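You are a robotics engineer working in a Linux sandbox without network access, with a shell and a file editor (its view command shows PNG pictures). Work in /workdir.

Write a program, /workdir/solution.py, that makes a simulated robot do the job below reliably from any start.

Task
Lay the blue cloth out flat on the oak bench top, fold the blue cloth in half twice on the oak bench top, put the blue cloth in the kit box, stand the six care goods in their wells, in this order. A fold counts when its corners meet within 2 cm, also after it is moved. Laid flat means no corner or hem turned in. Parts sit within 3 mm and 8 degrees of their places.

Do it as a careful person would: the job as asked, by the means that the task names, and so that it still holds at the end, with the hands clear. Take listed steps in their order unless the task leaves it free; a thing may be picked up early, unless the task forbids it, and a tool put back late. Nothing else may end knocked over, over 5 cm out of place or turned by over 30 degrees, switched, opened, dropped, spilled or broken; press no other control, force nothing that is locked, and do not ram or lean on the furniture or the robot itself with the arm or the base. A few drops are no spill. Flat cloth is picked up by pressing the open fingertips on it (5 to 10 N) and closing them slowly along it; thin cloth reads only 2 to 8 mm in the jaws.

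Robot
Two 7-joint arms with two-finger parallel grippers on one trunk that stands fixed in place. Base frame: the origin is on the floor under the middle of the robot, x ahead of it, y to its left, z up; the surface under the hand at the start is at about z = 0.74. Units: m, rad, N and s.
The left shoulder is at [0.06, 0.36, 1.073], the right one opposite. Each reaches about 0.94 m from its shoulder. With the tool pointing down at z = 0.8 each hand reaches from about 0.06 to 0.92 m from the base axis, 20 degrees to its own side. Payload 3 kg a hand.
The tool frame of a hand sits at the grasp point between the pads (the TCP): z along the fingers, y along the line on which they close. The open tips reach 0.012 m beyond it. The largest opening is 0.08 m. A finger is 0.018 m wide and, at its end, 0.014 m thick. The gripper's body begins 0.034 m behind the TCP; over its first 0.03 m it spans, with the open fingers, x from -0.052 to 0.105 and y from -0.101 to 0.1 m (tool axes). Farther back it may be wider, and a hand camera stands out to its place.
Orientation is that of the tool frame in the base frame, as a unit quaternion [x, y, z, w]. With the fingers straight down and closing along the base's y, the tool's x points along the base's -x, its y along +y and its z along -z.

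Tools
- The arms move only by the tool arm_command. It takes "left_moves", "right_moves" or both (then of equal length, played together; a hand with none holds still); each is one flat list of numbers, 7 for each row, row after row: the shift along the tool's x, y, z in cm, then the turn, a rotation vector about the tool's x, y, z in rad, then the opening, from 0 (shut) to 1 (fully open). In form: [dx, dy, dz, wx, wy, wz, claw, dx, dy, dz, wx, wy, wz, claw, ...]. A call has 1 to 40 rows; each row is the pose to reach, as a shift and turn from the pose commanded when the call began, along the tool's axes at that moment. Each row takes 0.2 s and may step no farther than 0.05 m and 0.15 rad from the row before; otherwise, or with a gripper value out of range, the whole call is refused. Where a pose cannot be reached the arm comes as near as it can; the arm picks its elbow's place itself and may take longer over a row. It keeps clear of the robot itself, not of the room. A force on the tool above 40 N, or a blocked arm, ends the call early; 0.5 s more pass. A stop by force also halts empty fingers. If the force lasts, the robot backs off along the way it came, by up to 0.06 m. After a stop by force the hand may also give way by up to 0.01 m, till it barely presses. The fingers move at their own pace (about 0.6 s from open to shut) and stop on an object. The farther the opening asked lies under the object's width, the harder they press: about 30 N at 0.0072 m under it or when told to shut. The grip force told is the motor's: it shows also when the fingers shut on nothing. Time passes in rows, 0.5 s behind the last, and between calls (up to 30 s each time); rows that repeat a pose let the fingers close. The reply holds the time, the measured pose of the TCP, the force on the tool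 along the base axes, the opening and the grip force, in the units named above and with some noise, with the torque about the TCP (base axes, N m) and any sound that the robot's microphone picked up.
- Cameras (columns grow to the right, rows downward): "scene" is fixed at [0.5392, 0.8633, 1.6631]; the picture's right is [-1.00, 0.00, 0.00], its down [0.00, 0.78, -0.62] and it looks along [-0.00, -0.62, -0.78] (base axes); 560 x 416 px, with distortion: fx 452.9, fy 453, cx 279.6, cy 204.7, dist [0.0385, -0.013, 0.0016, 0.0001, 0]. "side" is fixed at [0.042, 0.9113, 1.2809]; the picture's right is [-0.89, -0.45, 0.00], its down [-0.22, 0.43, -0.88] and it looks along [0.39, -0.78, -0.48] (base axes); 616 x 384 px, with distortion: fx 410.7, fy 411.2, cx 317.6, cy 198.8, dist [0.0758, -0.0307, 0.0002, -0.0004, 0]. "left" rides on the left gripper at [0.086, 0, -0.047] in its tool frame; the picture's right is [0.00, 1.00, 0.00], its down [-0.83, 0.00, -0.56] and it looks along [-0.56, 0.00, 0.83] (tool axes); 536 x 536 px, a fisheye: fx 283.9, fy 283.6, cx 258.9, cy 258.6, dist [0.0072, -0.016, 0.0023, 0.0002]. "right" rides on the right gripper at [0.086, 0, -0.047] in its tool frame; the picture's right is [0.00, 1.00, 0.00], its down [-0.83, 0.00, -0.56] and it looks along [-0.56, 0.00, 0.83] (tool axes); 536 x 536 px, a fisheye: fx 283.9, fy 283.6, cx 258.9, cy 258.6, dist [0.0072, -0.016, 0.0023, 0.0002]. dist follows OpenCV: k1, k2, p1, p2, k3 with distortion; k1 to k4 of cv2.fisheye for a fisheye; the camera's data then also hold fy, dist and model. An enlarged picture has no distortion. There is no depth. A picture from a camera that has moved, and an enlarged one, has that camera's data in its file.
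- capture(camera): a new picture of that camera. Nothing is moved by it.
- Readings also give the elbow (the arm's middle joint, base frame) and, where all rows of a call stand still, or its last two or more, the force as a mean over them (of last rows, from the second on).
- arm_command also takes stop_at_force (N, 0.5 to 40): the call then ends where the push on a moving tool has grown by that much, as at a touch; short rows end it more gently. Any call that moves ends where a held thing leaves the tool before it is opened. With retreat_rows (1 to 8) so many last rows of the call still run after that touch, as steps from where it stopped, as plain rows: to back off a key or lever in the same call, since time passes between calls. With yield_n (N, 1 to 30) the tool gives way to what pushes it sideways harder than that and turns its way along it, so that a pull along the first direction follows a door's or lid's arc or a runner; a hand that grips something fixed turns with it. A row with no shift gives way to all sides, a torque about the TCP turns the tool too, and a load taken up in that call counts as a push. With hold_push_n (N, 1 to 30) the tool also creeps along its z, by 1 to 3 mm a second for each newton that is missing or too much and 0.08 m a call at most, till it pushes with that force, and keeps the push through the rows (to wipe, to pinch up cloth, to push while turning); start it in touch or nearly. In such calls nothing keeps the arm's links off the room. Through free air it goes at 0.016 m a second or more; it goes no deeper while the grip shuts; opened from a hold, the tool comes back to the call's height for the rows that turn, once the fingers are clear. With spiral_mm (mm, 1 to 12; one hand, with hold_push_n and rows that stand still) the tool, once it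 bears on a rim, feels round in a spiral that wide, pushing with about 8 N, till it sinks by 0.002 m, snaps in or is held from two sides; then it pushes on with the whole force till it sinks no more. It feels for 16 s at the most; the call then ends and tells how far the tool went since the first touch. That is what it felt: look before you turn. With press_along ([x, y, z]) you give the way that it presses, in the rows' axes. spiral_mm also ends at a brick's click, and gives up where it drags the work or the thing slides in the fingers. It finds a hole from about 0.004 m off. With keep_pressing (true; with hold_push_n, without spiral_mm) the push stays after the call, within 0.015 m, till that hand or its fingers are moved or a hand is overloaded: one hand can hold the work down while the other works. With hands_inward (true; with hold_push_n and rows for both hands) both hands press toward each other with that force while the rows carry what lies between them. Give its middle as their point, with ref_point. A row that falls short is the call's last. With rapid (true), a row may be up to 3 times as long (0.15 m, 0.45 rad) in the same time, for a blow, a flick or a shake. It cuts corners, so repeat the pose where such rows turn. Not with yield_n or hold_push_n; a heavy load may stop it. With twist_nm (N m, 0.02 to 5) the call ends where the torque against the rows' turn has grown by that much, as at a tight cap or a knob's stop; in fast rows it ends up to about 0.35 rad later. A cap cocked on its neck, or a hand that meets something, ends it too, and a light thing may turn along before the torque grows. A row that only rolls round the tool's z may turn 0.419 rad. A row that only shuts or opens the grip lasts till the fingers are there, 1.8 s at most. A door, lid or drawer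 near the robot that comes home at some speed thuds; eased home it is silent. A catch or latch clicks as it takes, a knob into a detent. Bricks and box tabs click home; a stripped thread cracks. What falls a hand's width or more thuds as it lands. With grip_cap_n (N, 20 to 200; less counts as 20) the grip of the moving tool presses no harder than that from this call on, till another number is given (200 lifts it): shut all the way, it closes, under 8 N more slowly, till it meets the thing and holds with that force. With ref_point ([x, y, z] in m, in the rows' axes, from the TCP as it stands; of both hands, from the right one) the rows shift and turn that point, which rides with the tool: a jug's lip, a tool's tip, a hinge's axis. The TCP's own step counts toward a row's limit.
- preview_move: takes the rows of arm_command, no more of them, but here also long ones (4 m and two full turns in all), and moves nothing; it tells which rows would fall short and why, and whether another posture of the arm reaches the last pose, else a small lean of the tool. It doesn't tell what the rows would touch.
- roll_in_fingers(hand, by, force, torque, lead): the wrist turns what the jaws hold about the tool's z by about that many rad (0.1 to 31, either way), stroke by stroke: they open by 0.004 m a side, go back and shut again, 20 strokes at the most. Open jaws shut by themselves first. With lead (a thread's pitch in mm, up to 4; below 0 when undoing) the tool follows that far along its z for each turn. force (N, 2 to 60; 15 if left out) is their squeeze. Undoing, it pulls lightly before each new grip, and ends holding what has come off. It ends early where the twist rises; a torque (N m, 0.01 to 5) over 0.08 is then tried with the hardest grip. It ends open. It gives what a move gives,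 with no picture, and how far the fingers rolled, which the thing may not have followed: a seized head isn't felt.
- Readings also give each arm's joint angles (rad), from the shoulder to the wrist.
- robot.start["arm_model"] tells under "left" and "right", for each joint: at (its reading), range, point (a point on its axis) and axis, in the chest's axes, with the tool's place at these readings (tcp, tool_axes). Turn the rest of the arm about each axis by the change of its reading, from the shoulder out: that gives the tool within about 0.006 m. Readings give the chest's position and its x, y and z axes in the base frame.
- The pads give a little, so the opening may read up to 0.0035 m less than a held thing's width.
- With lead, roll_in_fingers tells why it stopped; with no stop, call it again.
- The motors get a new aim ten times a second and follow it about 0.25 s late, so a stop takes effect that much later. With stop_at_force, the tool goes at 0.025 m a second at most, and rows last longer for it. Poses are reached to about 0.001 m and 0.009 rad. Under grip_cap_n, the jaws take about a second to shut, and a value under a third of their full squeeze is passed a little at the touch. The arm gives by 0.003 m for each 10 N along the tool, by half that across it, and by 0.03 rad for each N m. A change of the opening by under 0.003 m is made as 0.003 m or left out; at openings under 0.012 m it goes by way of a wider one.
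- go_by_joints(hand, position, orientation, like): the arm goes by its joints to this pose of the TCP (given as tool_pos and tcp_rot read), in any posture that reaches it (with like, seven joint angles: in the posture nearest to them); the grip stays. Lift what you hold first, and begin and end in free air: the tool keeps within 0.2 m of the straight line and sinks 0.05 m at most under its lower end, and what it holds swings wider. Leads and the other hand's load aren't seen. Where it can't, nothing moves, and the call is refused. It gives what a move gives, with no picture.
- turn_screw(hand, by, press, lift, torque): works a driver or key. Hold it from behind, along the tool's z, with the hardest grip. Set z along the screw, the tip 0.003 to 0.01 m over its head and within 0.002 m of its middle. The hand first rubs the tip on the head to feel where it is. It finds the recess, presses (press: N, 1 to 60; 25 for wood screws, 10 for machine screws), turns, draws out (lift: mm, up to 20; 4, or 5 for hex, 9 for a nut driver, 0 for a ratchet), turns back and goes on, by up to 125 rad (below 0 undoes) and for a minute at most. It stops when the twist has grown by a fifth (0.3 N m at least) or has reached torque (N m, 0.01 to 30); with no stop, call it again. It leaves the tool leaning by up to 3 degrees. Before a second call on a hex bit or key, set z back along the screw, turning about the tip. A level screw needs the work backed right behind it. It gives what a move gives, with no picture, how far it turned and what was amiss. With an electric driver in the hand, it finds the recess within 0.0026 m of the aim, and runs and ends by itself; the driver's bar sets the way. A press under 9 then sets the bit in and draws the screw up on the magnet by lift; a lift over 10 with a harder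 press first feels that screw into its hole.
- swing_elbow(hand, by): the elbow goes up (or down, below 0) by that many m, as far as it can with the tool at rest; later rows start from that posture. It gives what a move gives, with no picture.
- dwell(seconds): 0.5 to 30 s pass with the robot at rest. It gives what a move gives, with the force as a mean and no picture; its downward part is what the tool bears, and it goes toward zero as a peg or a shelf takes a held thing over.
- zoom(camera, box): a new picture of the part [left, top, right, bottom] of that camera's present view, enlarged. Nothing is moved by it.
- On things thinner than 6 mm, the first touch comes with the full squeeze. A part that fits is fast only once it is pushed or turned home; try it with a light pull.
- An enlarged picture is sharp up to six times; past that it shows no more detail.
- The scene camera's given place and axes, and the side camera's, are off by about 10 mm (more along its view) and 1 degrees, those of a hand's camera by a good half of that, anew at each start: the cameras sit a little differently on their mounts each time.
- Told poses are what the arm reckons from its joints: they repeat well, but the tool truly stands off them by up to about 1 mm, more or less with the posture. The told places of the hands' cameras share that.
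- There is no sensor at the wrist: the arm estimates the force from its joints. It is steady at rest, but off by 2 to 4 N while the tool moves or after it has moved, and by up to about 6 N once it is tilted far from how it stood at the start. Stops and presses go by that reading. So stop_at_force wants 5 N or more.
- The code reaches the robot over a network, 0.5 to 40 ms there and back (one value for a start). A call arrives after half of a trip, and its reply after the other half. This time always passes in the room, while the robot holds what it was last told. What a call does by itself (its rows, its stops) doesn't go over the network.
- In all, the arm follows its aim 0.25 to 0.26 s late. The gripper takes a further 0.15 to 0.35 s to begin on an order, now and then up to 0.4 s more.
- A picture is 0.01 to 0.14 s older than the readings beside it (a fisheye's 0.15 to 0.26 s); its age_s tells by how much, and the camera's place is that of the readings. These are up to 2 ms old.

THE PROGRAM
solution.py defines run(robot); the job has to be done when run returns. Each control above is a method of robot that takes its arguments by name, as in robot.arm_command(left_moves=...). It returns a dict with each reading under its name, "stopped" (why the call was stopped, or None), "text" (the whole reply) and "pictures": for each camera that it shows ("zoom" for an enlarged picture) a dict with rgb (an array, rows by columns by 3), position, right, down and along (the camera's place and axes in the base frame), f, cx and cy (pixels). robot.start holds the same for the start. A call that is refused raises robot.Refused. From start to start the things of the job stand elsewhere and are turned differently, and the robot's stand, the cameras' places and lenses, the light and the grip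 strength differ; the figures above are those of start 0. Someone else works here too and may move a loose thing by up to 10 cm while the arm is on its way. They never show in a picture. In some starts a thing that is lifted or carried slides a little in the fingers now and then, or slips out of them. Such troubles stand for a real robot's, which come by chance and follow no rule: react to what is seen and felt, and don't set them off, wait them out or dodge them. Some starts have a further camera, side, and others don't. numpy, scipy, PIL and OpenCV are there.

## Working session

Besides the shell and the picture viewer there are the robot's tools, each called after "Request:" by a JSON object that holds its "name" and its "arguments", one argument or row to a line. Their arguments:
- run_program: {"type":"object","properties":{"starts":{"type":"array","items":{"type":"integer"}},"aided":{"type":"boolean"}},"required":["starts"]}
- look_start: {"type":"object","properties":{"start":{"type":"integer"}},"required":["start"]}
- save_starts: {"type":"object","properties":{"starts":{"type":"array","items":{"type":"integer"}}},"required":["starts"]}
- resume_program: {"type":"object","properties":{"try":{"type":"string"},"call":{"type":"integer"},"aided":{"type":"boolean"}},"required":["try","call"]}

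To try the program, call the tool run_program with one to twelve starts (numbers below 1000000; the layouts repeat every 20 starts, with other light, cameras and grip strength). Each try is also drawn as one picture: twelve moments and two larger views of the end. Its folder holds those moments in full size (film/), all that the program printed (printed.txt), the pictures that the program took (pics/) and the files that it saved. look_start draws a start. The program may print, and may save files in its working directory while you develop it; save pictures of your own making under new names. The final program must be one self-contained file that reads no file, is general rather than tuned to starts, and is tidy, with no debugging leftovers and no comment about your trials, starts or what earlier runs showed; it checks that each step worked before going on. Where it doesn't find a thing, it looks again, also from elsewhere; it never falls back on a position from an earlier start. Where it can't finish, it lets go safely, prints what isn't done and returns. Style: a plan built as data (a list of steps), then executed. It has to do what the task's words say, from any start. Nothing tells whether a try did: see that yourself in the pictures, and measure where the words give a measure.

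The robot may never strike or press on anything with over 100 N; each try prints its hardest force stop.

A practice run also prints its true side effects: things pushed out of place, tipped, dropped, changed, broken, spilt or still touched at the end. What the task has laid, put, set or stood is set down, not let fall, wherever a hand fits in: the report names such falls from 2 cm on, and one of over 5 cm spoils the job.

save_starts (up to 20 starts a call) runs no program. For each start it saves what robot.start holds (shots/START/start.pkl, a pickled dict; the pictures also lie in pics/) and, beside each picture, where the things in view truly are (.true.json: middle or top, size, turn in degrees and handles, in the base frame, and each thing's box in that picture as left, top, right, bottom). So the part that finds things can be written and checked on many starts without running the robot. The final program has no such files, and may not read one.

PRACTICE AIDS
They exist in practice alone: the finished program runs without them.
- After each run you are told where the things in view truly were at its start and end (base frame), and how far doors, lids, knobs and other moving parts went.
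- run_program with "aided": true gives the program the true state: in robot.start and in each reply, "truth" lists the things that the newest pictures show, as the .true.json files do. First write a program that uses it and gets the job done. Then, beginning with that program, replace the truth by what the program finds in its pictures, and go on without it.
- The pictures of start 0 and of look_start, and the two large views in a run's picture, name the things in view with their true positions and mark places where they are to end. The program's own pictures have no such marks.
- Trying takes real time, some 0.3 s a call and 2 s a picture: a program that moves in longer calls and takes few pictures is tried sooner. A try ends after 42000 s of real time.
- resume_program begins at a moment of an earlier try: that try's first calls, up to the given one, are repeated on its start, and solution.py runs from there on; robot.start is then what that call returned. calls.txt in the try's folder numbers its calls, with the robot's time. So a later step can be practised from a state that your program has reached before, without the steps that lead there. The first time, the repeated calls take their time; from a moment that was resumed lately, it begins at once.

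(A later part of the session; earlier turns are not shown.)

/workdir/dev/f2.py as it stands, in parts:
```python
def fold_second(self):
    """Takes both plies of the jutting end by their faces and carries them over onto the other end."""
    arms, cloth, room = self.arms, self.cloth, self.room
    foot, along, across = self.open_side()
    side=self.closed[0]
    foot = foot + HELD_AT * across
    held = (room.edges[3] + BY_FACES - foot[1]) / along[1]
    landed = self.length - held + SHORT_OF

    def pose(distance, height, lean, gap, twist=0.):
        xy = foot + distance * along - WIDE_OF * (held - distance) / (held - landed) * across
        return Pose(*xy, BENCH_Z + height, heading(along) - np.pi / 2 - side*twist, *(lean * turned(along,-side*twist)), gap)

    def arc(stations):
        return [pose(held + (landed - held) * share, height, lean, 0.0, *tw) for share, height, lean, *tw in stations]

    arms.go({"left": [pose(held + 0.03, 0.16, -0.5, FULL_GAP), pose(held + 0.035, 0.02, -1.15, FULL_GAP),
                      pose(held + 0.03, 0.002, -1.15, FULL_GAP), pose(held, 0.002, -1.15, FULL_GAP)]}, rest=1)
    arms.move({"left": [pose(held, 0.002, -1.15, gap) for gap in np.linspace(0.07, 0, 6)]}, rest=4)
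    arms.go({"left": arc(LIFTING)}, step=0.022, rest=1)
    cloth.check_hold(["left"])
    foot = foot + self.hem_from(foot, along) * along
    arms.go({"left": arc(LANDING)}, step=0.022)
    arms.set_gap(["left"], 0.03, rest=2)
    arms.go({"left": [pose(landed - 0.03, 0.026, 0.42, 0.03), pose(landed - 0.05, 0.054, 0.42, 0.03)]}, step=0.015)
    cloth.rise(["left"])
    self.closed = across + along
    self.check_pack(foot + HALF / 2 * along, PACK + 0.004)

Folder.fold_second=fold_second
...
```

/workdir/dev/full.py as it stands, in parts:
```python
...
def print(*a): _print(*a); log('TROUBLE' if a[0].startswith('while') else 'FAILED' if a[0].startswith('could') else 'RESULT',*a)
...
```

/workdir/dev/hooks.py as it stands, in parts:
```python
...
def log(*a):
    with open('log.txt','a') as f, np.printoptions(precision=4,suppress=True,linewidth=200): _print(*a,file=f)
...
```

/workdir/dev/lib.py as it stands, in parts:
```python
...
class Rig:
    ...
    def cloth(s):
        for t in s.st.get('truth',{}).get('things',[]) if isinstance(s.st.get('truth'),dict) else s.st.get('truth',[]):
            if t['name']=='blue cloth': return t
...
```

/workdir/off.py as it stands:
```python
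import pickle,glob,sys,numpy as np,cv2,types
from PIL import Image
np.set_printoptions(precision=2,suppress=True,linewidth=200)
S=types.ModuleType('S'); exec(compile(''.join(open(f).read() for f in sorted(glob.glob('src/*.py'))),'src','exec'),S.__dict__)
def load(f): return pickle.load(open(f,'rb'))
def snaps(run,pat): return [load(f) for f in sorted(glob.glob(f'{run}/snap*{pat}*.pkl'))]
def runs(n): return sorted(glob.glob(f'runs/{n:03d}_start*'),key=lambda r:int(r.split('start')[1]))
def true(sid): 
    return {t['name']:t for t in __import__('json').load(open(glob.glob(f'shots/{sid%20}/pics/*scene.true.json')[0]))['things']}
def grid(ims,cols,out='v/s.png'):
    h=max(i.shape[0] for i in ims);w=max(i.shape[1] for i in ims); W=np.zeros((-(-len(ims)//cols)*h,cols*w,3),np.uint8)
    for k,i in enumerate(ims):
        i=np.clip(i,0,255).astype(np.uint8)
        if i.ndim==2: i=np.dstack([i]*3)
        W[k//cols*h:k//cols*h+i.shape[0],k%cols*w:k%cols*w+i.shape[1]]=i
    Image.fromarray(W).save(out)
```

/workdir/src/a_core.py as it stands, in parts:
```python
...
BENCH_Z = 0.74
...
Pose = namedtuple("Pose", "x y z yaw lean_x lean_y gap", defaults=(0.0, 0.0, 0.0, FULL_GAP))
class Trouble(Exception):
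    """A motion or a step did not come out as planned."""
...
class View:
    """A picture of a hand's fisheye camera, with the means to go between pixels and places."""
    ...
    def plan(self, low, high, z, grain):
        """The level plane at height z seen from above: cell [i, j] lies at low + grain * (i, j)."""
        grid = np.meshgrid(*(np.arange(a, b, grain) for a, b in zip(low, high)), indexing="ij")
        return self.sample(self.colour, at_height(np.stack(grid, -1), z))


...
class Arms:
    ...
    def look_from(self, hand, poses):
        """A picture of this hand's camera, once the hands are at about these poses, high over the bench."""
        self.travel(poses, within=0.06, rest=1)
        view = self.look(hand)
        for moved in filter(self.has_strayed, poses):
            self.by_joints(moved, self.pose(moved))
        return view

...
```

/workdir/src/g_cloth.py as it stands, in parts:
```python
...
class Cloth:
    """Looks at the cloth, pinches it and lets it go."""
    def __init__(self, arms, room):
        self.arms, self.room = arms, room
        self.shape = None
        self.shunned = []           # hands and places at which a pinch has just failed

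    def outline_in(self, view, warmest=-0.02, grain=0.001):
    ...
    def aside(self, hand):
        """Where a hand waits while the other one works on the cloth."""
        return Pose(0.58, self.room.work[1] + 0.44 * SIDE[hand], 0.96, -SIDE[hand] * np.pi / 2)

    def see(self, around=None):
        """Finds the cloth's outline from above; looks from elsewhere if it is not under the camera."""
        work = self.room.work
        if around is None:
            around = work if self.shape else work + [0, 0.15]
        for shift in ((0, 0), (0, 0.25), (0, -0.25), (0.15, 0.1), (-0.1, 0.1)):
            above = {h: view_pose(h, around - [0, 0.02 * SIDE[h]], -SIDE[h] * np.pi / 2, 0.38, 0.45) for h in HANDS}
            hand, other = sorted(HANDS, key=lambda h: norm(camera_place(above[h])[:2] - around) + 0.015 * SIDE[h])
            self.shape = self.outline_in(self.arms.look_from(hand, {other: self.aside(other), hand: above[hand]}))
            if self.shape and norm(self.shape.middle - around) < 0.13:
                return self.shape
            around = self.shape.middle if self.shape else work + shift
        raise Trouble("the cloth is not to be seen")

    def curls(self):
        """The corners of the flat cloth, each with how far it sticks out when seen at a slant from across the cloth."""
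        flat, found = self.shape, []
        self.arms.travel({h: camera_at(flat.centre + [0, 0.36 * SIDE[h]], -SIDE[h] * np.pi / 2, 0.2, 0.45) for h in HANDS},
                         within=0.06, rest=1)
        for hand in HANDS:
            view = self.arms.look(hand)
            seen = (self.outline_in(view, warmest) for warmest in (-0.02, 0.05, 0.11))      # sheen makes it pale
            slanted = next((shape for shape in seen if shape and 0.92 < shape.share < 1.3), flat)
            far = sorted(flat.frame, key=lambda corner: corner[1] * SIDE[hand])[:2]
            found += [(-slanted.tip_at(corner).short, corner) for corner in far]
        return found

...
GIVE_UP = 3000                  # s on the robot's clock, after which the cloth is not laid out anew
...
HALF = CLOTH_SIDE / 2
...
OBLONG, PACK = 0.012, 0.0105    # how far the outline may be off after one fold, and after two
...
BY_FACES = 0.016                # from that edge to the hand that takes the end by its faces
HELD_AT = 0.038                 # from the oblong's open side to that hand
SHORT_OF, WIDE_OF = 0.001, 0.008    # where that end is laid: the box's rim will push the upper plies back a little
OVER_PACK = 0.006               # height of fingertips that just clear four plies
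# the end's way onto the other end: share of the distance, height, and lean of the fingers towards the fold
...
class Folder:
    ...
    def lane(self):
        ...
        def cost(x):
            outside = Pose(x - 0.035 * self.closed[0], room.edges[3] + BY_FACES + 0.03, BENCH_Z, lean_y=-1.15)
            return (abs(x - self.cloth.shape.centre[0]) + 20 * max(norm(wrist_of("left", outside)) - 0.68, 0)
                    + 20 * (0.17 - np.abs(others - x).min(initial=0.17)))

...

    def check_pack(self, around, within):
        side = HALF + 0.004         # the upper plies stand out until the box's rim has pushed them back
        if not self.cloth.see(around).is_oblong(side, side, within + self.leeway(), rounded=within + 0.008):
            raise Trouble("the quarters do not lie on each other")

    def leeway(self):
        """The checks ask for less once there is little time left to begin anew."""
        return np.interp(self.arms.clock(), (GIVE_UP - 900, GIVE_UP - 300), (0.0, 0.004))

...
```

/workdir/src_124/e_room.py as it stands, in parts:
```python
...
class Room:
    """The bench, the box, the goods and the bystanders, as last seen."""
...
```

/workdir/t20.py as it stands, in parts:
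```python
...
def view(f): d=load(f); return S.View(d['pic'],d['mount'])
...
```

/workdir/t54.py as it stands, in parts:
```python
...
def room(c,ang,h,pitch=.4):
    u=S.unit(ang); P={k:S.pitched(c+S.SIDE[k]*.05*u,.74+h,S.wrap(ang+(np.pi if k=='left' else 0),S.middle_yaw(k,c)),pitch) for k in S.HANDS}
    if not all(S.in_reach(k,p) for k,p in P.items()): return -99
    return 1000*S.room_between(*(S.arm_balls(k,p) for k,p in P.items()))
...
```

View /workdir/v/s.png

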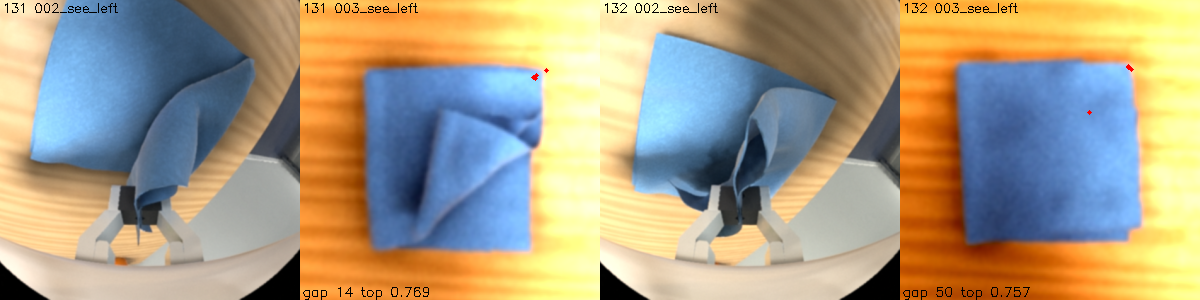

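View /workdir/v/s2.png

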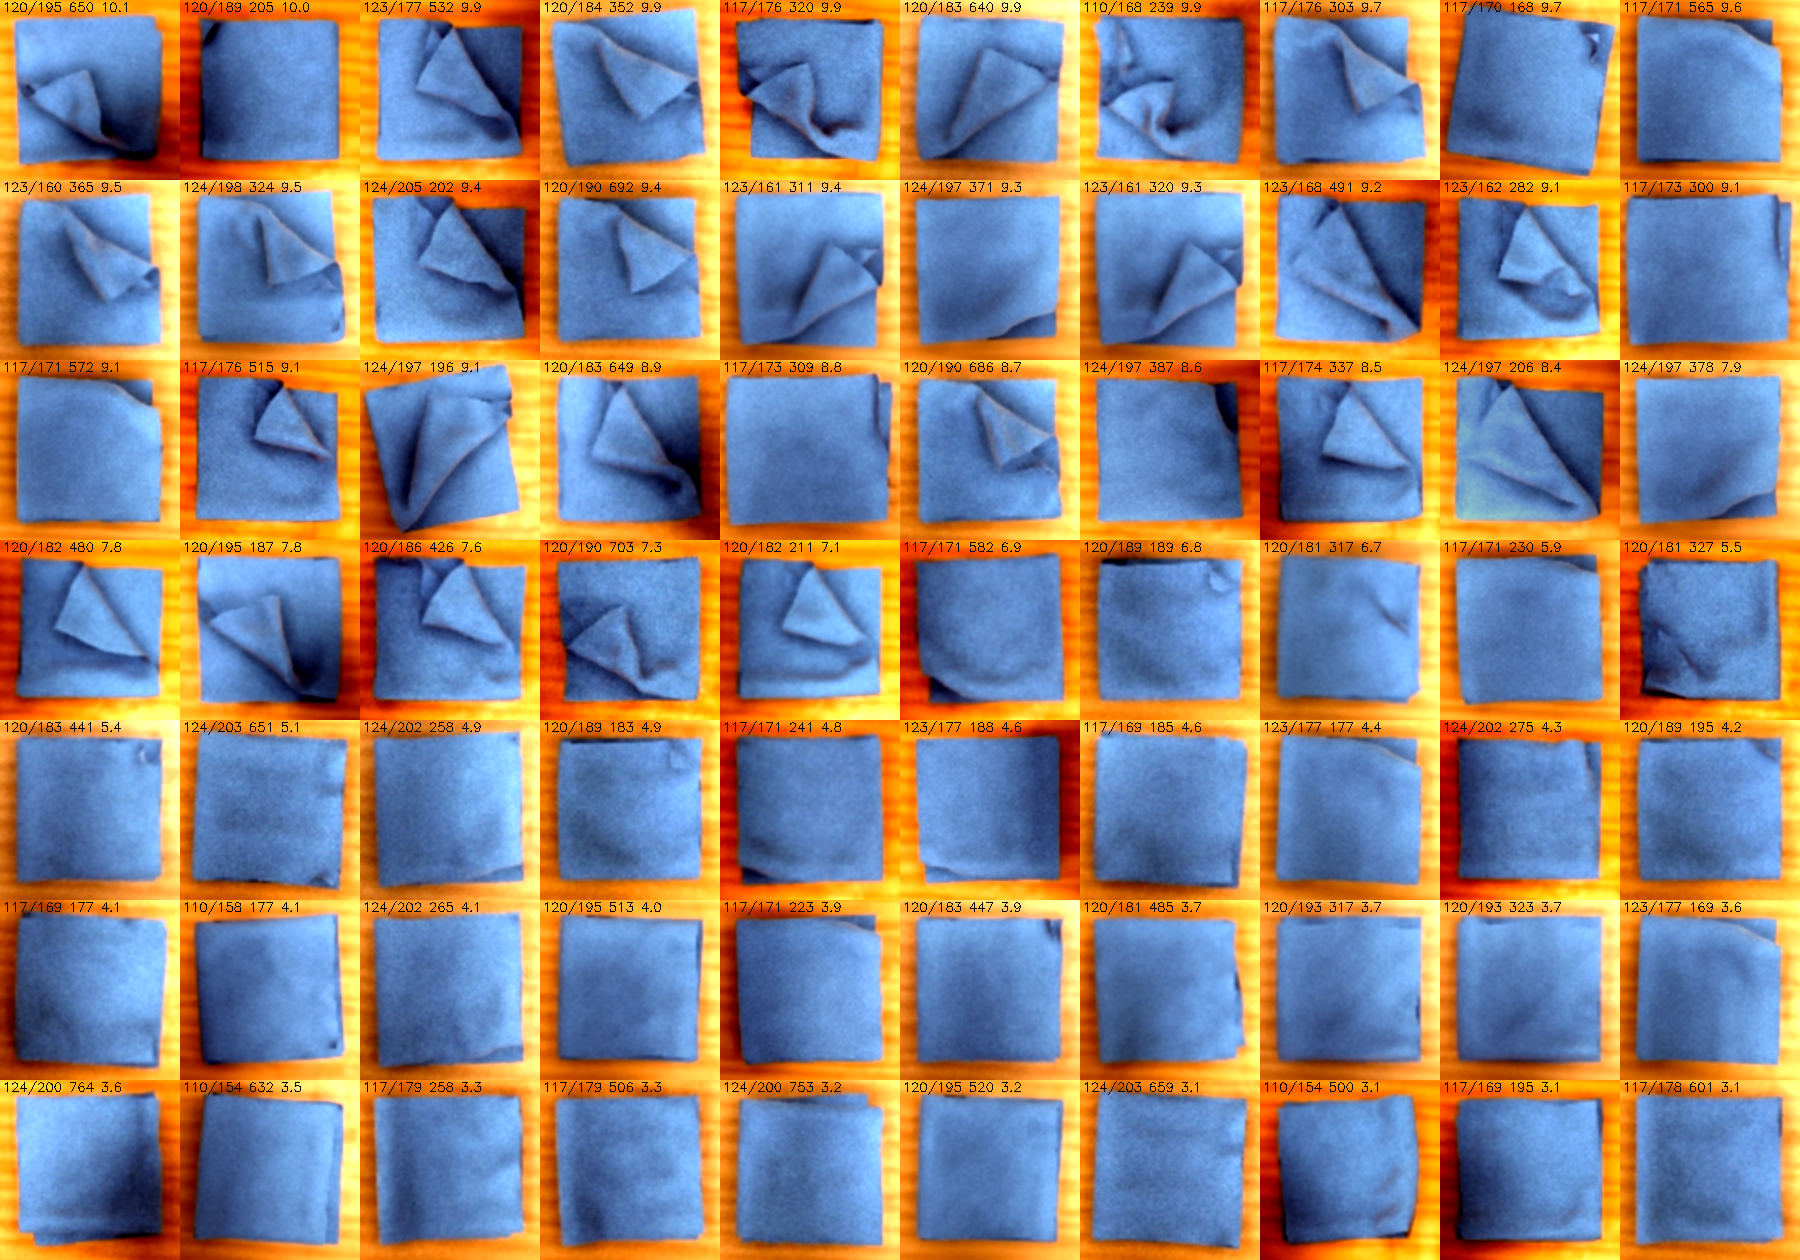

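```bash
cd /workdir; python3 - <<'E'
s=open('src/g_cloth.py').read()
def rep(a,b):
    global s
    assert s.count(a)==1,a
    s=s.replace(a,b)
rep("HELD_AT = 0.038                 # from the oblong's open side to that hand\n",
    "HELD_AT = 0.054                 # from the open side to that hand: a corner far from the fingers would flop over\n")
rep("OVER_PACK = 0.006 ","SMOOTH = 0.045                  # the contrast that may show on a pack whose top ply lies flat\nOVER_PACK = 0.006 ")
rep("outside = Pose(x - 0.035 * self.closed[0], room.edges[3] + BY_FACES + 0.03, BENCH_Z, lean_y=-1.15)",
    "held = x - (HALF / 2 - HELD_AT) * self.closed[0]\n            outside = Pose(held, room.edges[3] + BY_FACES + 0.03, BENCH_Z, lean_y=-1.15)")
rep("        self.shape = None\n        self.shunned = []  ","        self.view, self.shape = None, None\n        self.shunned = []  ")
rep("            self.shape = self.outline_in(self.arms.look_from(hand, {other: self.aside(other), hand: above[hand]}))\n",
    "            self.view = self.arms.look_from(hand, {other: self.aside(other), hand: above[hand]})\n            self.shape = self.outline_in(self.view)\n")
rep("    def curls(self):\n",'''    def contrast(self):
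        """How sharply creases and hems stand out inside the outline of the folded cloth, as last seen."""
        low = self.shape.centre - 0.12
        shade = np.log(self.view.plan(low, low + 0.24, BENCH_Z + 0.002, 0.001).sum(2) + 10)
        inside = cv2.fillPoly(np.zeros(shade.shape, np.uint8), [np.int32((self.shape.points - low)[:, ::-1] * 1000)], 1)
        depth = cv2.distanceTransform(inside, cv2.DIST_L2, 5)
        weight = np.float32(depth > 3)
        fine, coarse = (cv2.GaussianBlur(shade * weight, (0, 0), blur) / (cv2.GaussianBlur(weight, (0, 0), blur) + 1e-6)
                        for blur in (1.5, 5))
        return np.sort(np.abs(fine - coarse)[depth > 7])[-60]

    def curls(self):
''')
rep("        self.check_pack(foot + HALF / 2 * along, PACK + 0.004)\n","        self.check_pack(foot + HALF / 2 * along, PACK + 0.004, np.inf)\n")
rep('''    def check_pack(self, around, within):
''','''    def check_pack(self, around, within, contrast=SMOOTH):
''')
rep('''            raise Trouble("the quarters do not lie on each other")
''','''            raise Trouble("the quarters do not lie on each other")
        if self.cloth.contrast() > contrast + 5 * self.leeway():
            raise Trouble("a corner of the top ply is turned over")
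''')
rep("(GIVE_UP - 900, GIVE_UP - 300)","(2100, 2700)")
rep('"""The checks ask for less once there is little time left to begin anew."""','"""The checks ask for less once many attempts have gone by."""')
open('src/g_cloth.py','w').write(s)
E
cat > t86.py <<'E'
from off import *
import json
for f,first in [k for k in pickle.load(open('v/packs.pkl','rb')) if 'runs/124' in k[0]]:
    p=json.load(open(f[:-3]+'json')); p['rgb']=np.array(Image.open(f).convert('RGB'))
    v=S.View(p); room=S.Room(None); o=v.origin[:2]; room.edges=np.array([o[0]-.25,o[0]+.25,o[1]-.25,o[1]+.25]); room.bay=np.array([5.,5]); room.wells={0:np.array([5.,4])}
    C=S.Cloth(None,room); C.view=v; C.shape=C.outline_in(v); print(f[14:17],f.split('/')[-1][:3],round(C.contrast()*100,1),end=' | ')
E
python3 t86.py; sed -i '1,/^Folder.fold_second=fold_second/d' dev/f2.py; ./build.sh res full f2; printf '%s\n' "un=[],steps=['smooth_pack','bring_to_box','stow']" > queue.txt
```

```text
196 220 1.8 | 196 226 1.9 | 196 236 2.1 | 197 189 11.1 | 197 196 9.1 | 197 206 8.4 | 197 371 9.3 | 197 378 7.9 | 197 387 8.6 | 198 324 9.5 | 198 332 10.1 | 198 344 12.9 | 199 139 2.2 | 199 147 2.1 | 200 564 13.3 | 200 570 11.7 | 200 578 11.4 | 200 746 2.8 | 200 753 3.2 | 200 764 3.6 | 201 170 1.9 | 201 176 2.0 | 201 186 2.4 | 202 258 4.9 | 202 265 4.1 | 202 275 4.3 | 203 651 5.1 | 203 659 3.1 | 203 669 2.5 | 204 205 2.4 | 204 212 2.8 | 204 223 2.0 | 205 184 13.5 | 205 192 12.1 | 205 202 9.4 | 213 246 2.4 | 213 252 2.3 | 213 262 2.4 | attr? room min
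attr? goods get
unused start_id
unused thing
```

Request:
{"name": "resume_program", "arguments": {
  "try": "120_start182",
  "call": 151,
  "aided": true
}}

```text
start 182: the program ran to its end; ended at 382 s after 35 calls; force stops 0; side effects: none; picture: runs/133_start182/film.png
truly, at the start (base frame, m): blue cloth middle [0.53, 0.279, 0.759], its own corners [[0.459, 0.334, 0.76], [0.521, 0.277, 0.74], [0.5, 0.222, 0.742], [0.576, 0.364, 0.741]], 26% lying open; oak bench top top [0.59, -0.09, 0.74], turned -90.0 degrees; kit box top [0.5, -0.268, 0.744], turned -90.0 degrees; teal wash bottle middle [0.283, -0.321, 0.775], turned 44.0 degrees; yellow wax stick middle [0.377, -0.058, 0.768], turned -34.0 degrees; pink polish jar middle [0.299, -0.205, 0.761], turned 108.0 degrees; red dusting brush middle [0.355, -0.404, 0.768], turned 11.0 degrees; green silk reel middle [0.36, -0.578, 0.763], turned 87.0 degrees; purple pearl vial middle [0.33, -0.513, 0.765], turned -81.0 degrees; navy kit box middle [0.5, -0.32, 0.753], turned -90.0 degrees; purple seed bead jar middle [0.875, 0.23, 0.782], turned -81.0 degrees; green seed bead jar middle [0.885, 0.32, 0.782], turned -90.0 degrees; orange seed bead jar middle [0.87, 0.41, 0.782], turned -99.0 degrees
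truly, at the end (base frame, m): blue cloth middle [0.495, -0.265, 0.749], its own corners [[0.556, -0.194, 0.751], [0.558, -0.194, 0.745], [0.558, -0.197, 0.746], [0.561, -0.191, 0.747]], 25% lying open; oak bench top top [0.59, -0.09, 0.74], turned -90.0 degrees; kit box top [0.5, -0.268, 0.744], turned -90.0 degrees; teal wash bottle middle [0.283, -0.321, 0.775], turned 44.0 degrees; yellow wax stick middle [0.502, -0.54, 0.768], turned -100.0 degrees; pink polish jar middle [0.299, -0.205, 0.761], turned 108.0 degrees; red dusting brush middle [0.355, -0.404, 0.768], turned 11.0 degrees; green silk reel middle [0.36, -0.578, 0.763], turned 87.0 degrees; purple pearl vial middle [0.33, -0.513, 0.765], turned -81.0 degrees; navy kit box middle [0.5, -0.32, 0.753], turned -90.0 degrees; orange seed bead jar middle [0.87, 0.41, 0.782], turned -99.0 degrees; green seed bead jar middle [0.885, 0.32, 0.782], turned -90.0 degrees
```

```bash
cd /workdir; grep -hE "VARI|SHAPE [fsb]|TROUB|HEM" runs/133_start182/log.txt | cut -c1-200; python3 t83.py 300 133
```

```text
VARIANT un=[],steps=['smooth_pack','bring_to_box','stow']
HEM -2 [79 -2  0 54]
SHAPE f2 area 0.258 frame [146 149] miss 11 | open 0.27 top 0.758 [ 8  2 11 10  7 12] [[1, 1, 5], [-4, 2, -2], [-2, 3, -2], [6, -5, -2]]
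SHAPE sm area 0.259 frame [146 150] miss 12 | open 0.27 top 0.758 [ 8  2 11  9  7 12] [[1, 1, 5], [-4, 2, -2], [-2, 3, -2], [6, -5, -1]]
SHAPE f3 area 0.261 frame [145 153] miss 12 | open 0.26 top 0.757 [ 9  2 11  9  8 12] [[-1, 2, 5], [-2, -5, -2], [-3, -3, -2], [5, 5, -1]]
SHAPE box area 0.245 frame [146 149] miss 10 | open 0.25 top 0.769 [6 3 6 7 6 4] [[-2, 0, 4], [0, 0, -2], [0, -3, -1], [3, 3, 0]]
```

View /workdir/v/s.png

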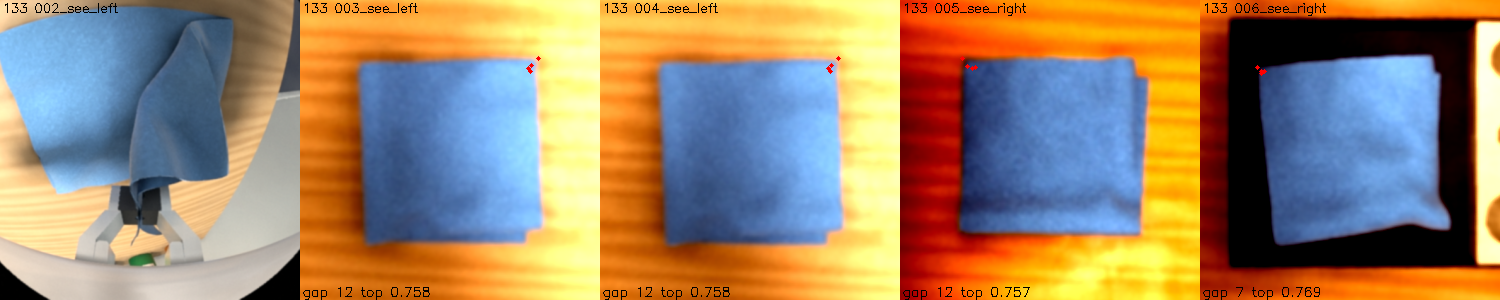

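```bash
cd /workdir; cat src/[a-y]*.py > solution.py; python3 lint.py; python3 -c "import solution"; rm -rf src_134; cp -r src src_134; cp solution.py good_134.py; grep -nE "open\(|pickle|truth|log\(" solution.py | grep -v "lies_open\|np.log\|def .*open"
```

```text
attr? room min
attr? goods get
1277:            self.set_in_the_open((0, -0.4, 0.4))
1280:            self.set_in_the_open([np.pi + turn - self.hold.across for turn in (-0.5, -0.65, -0.15)])
```

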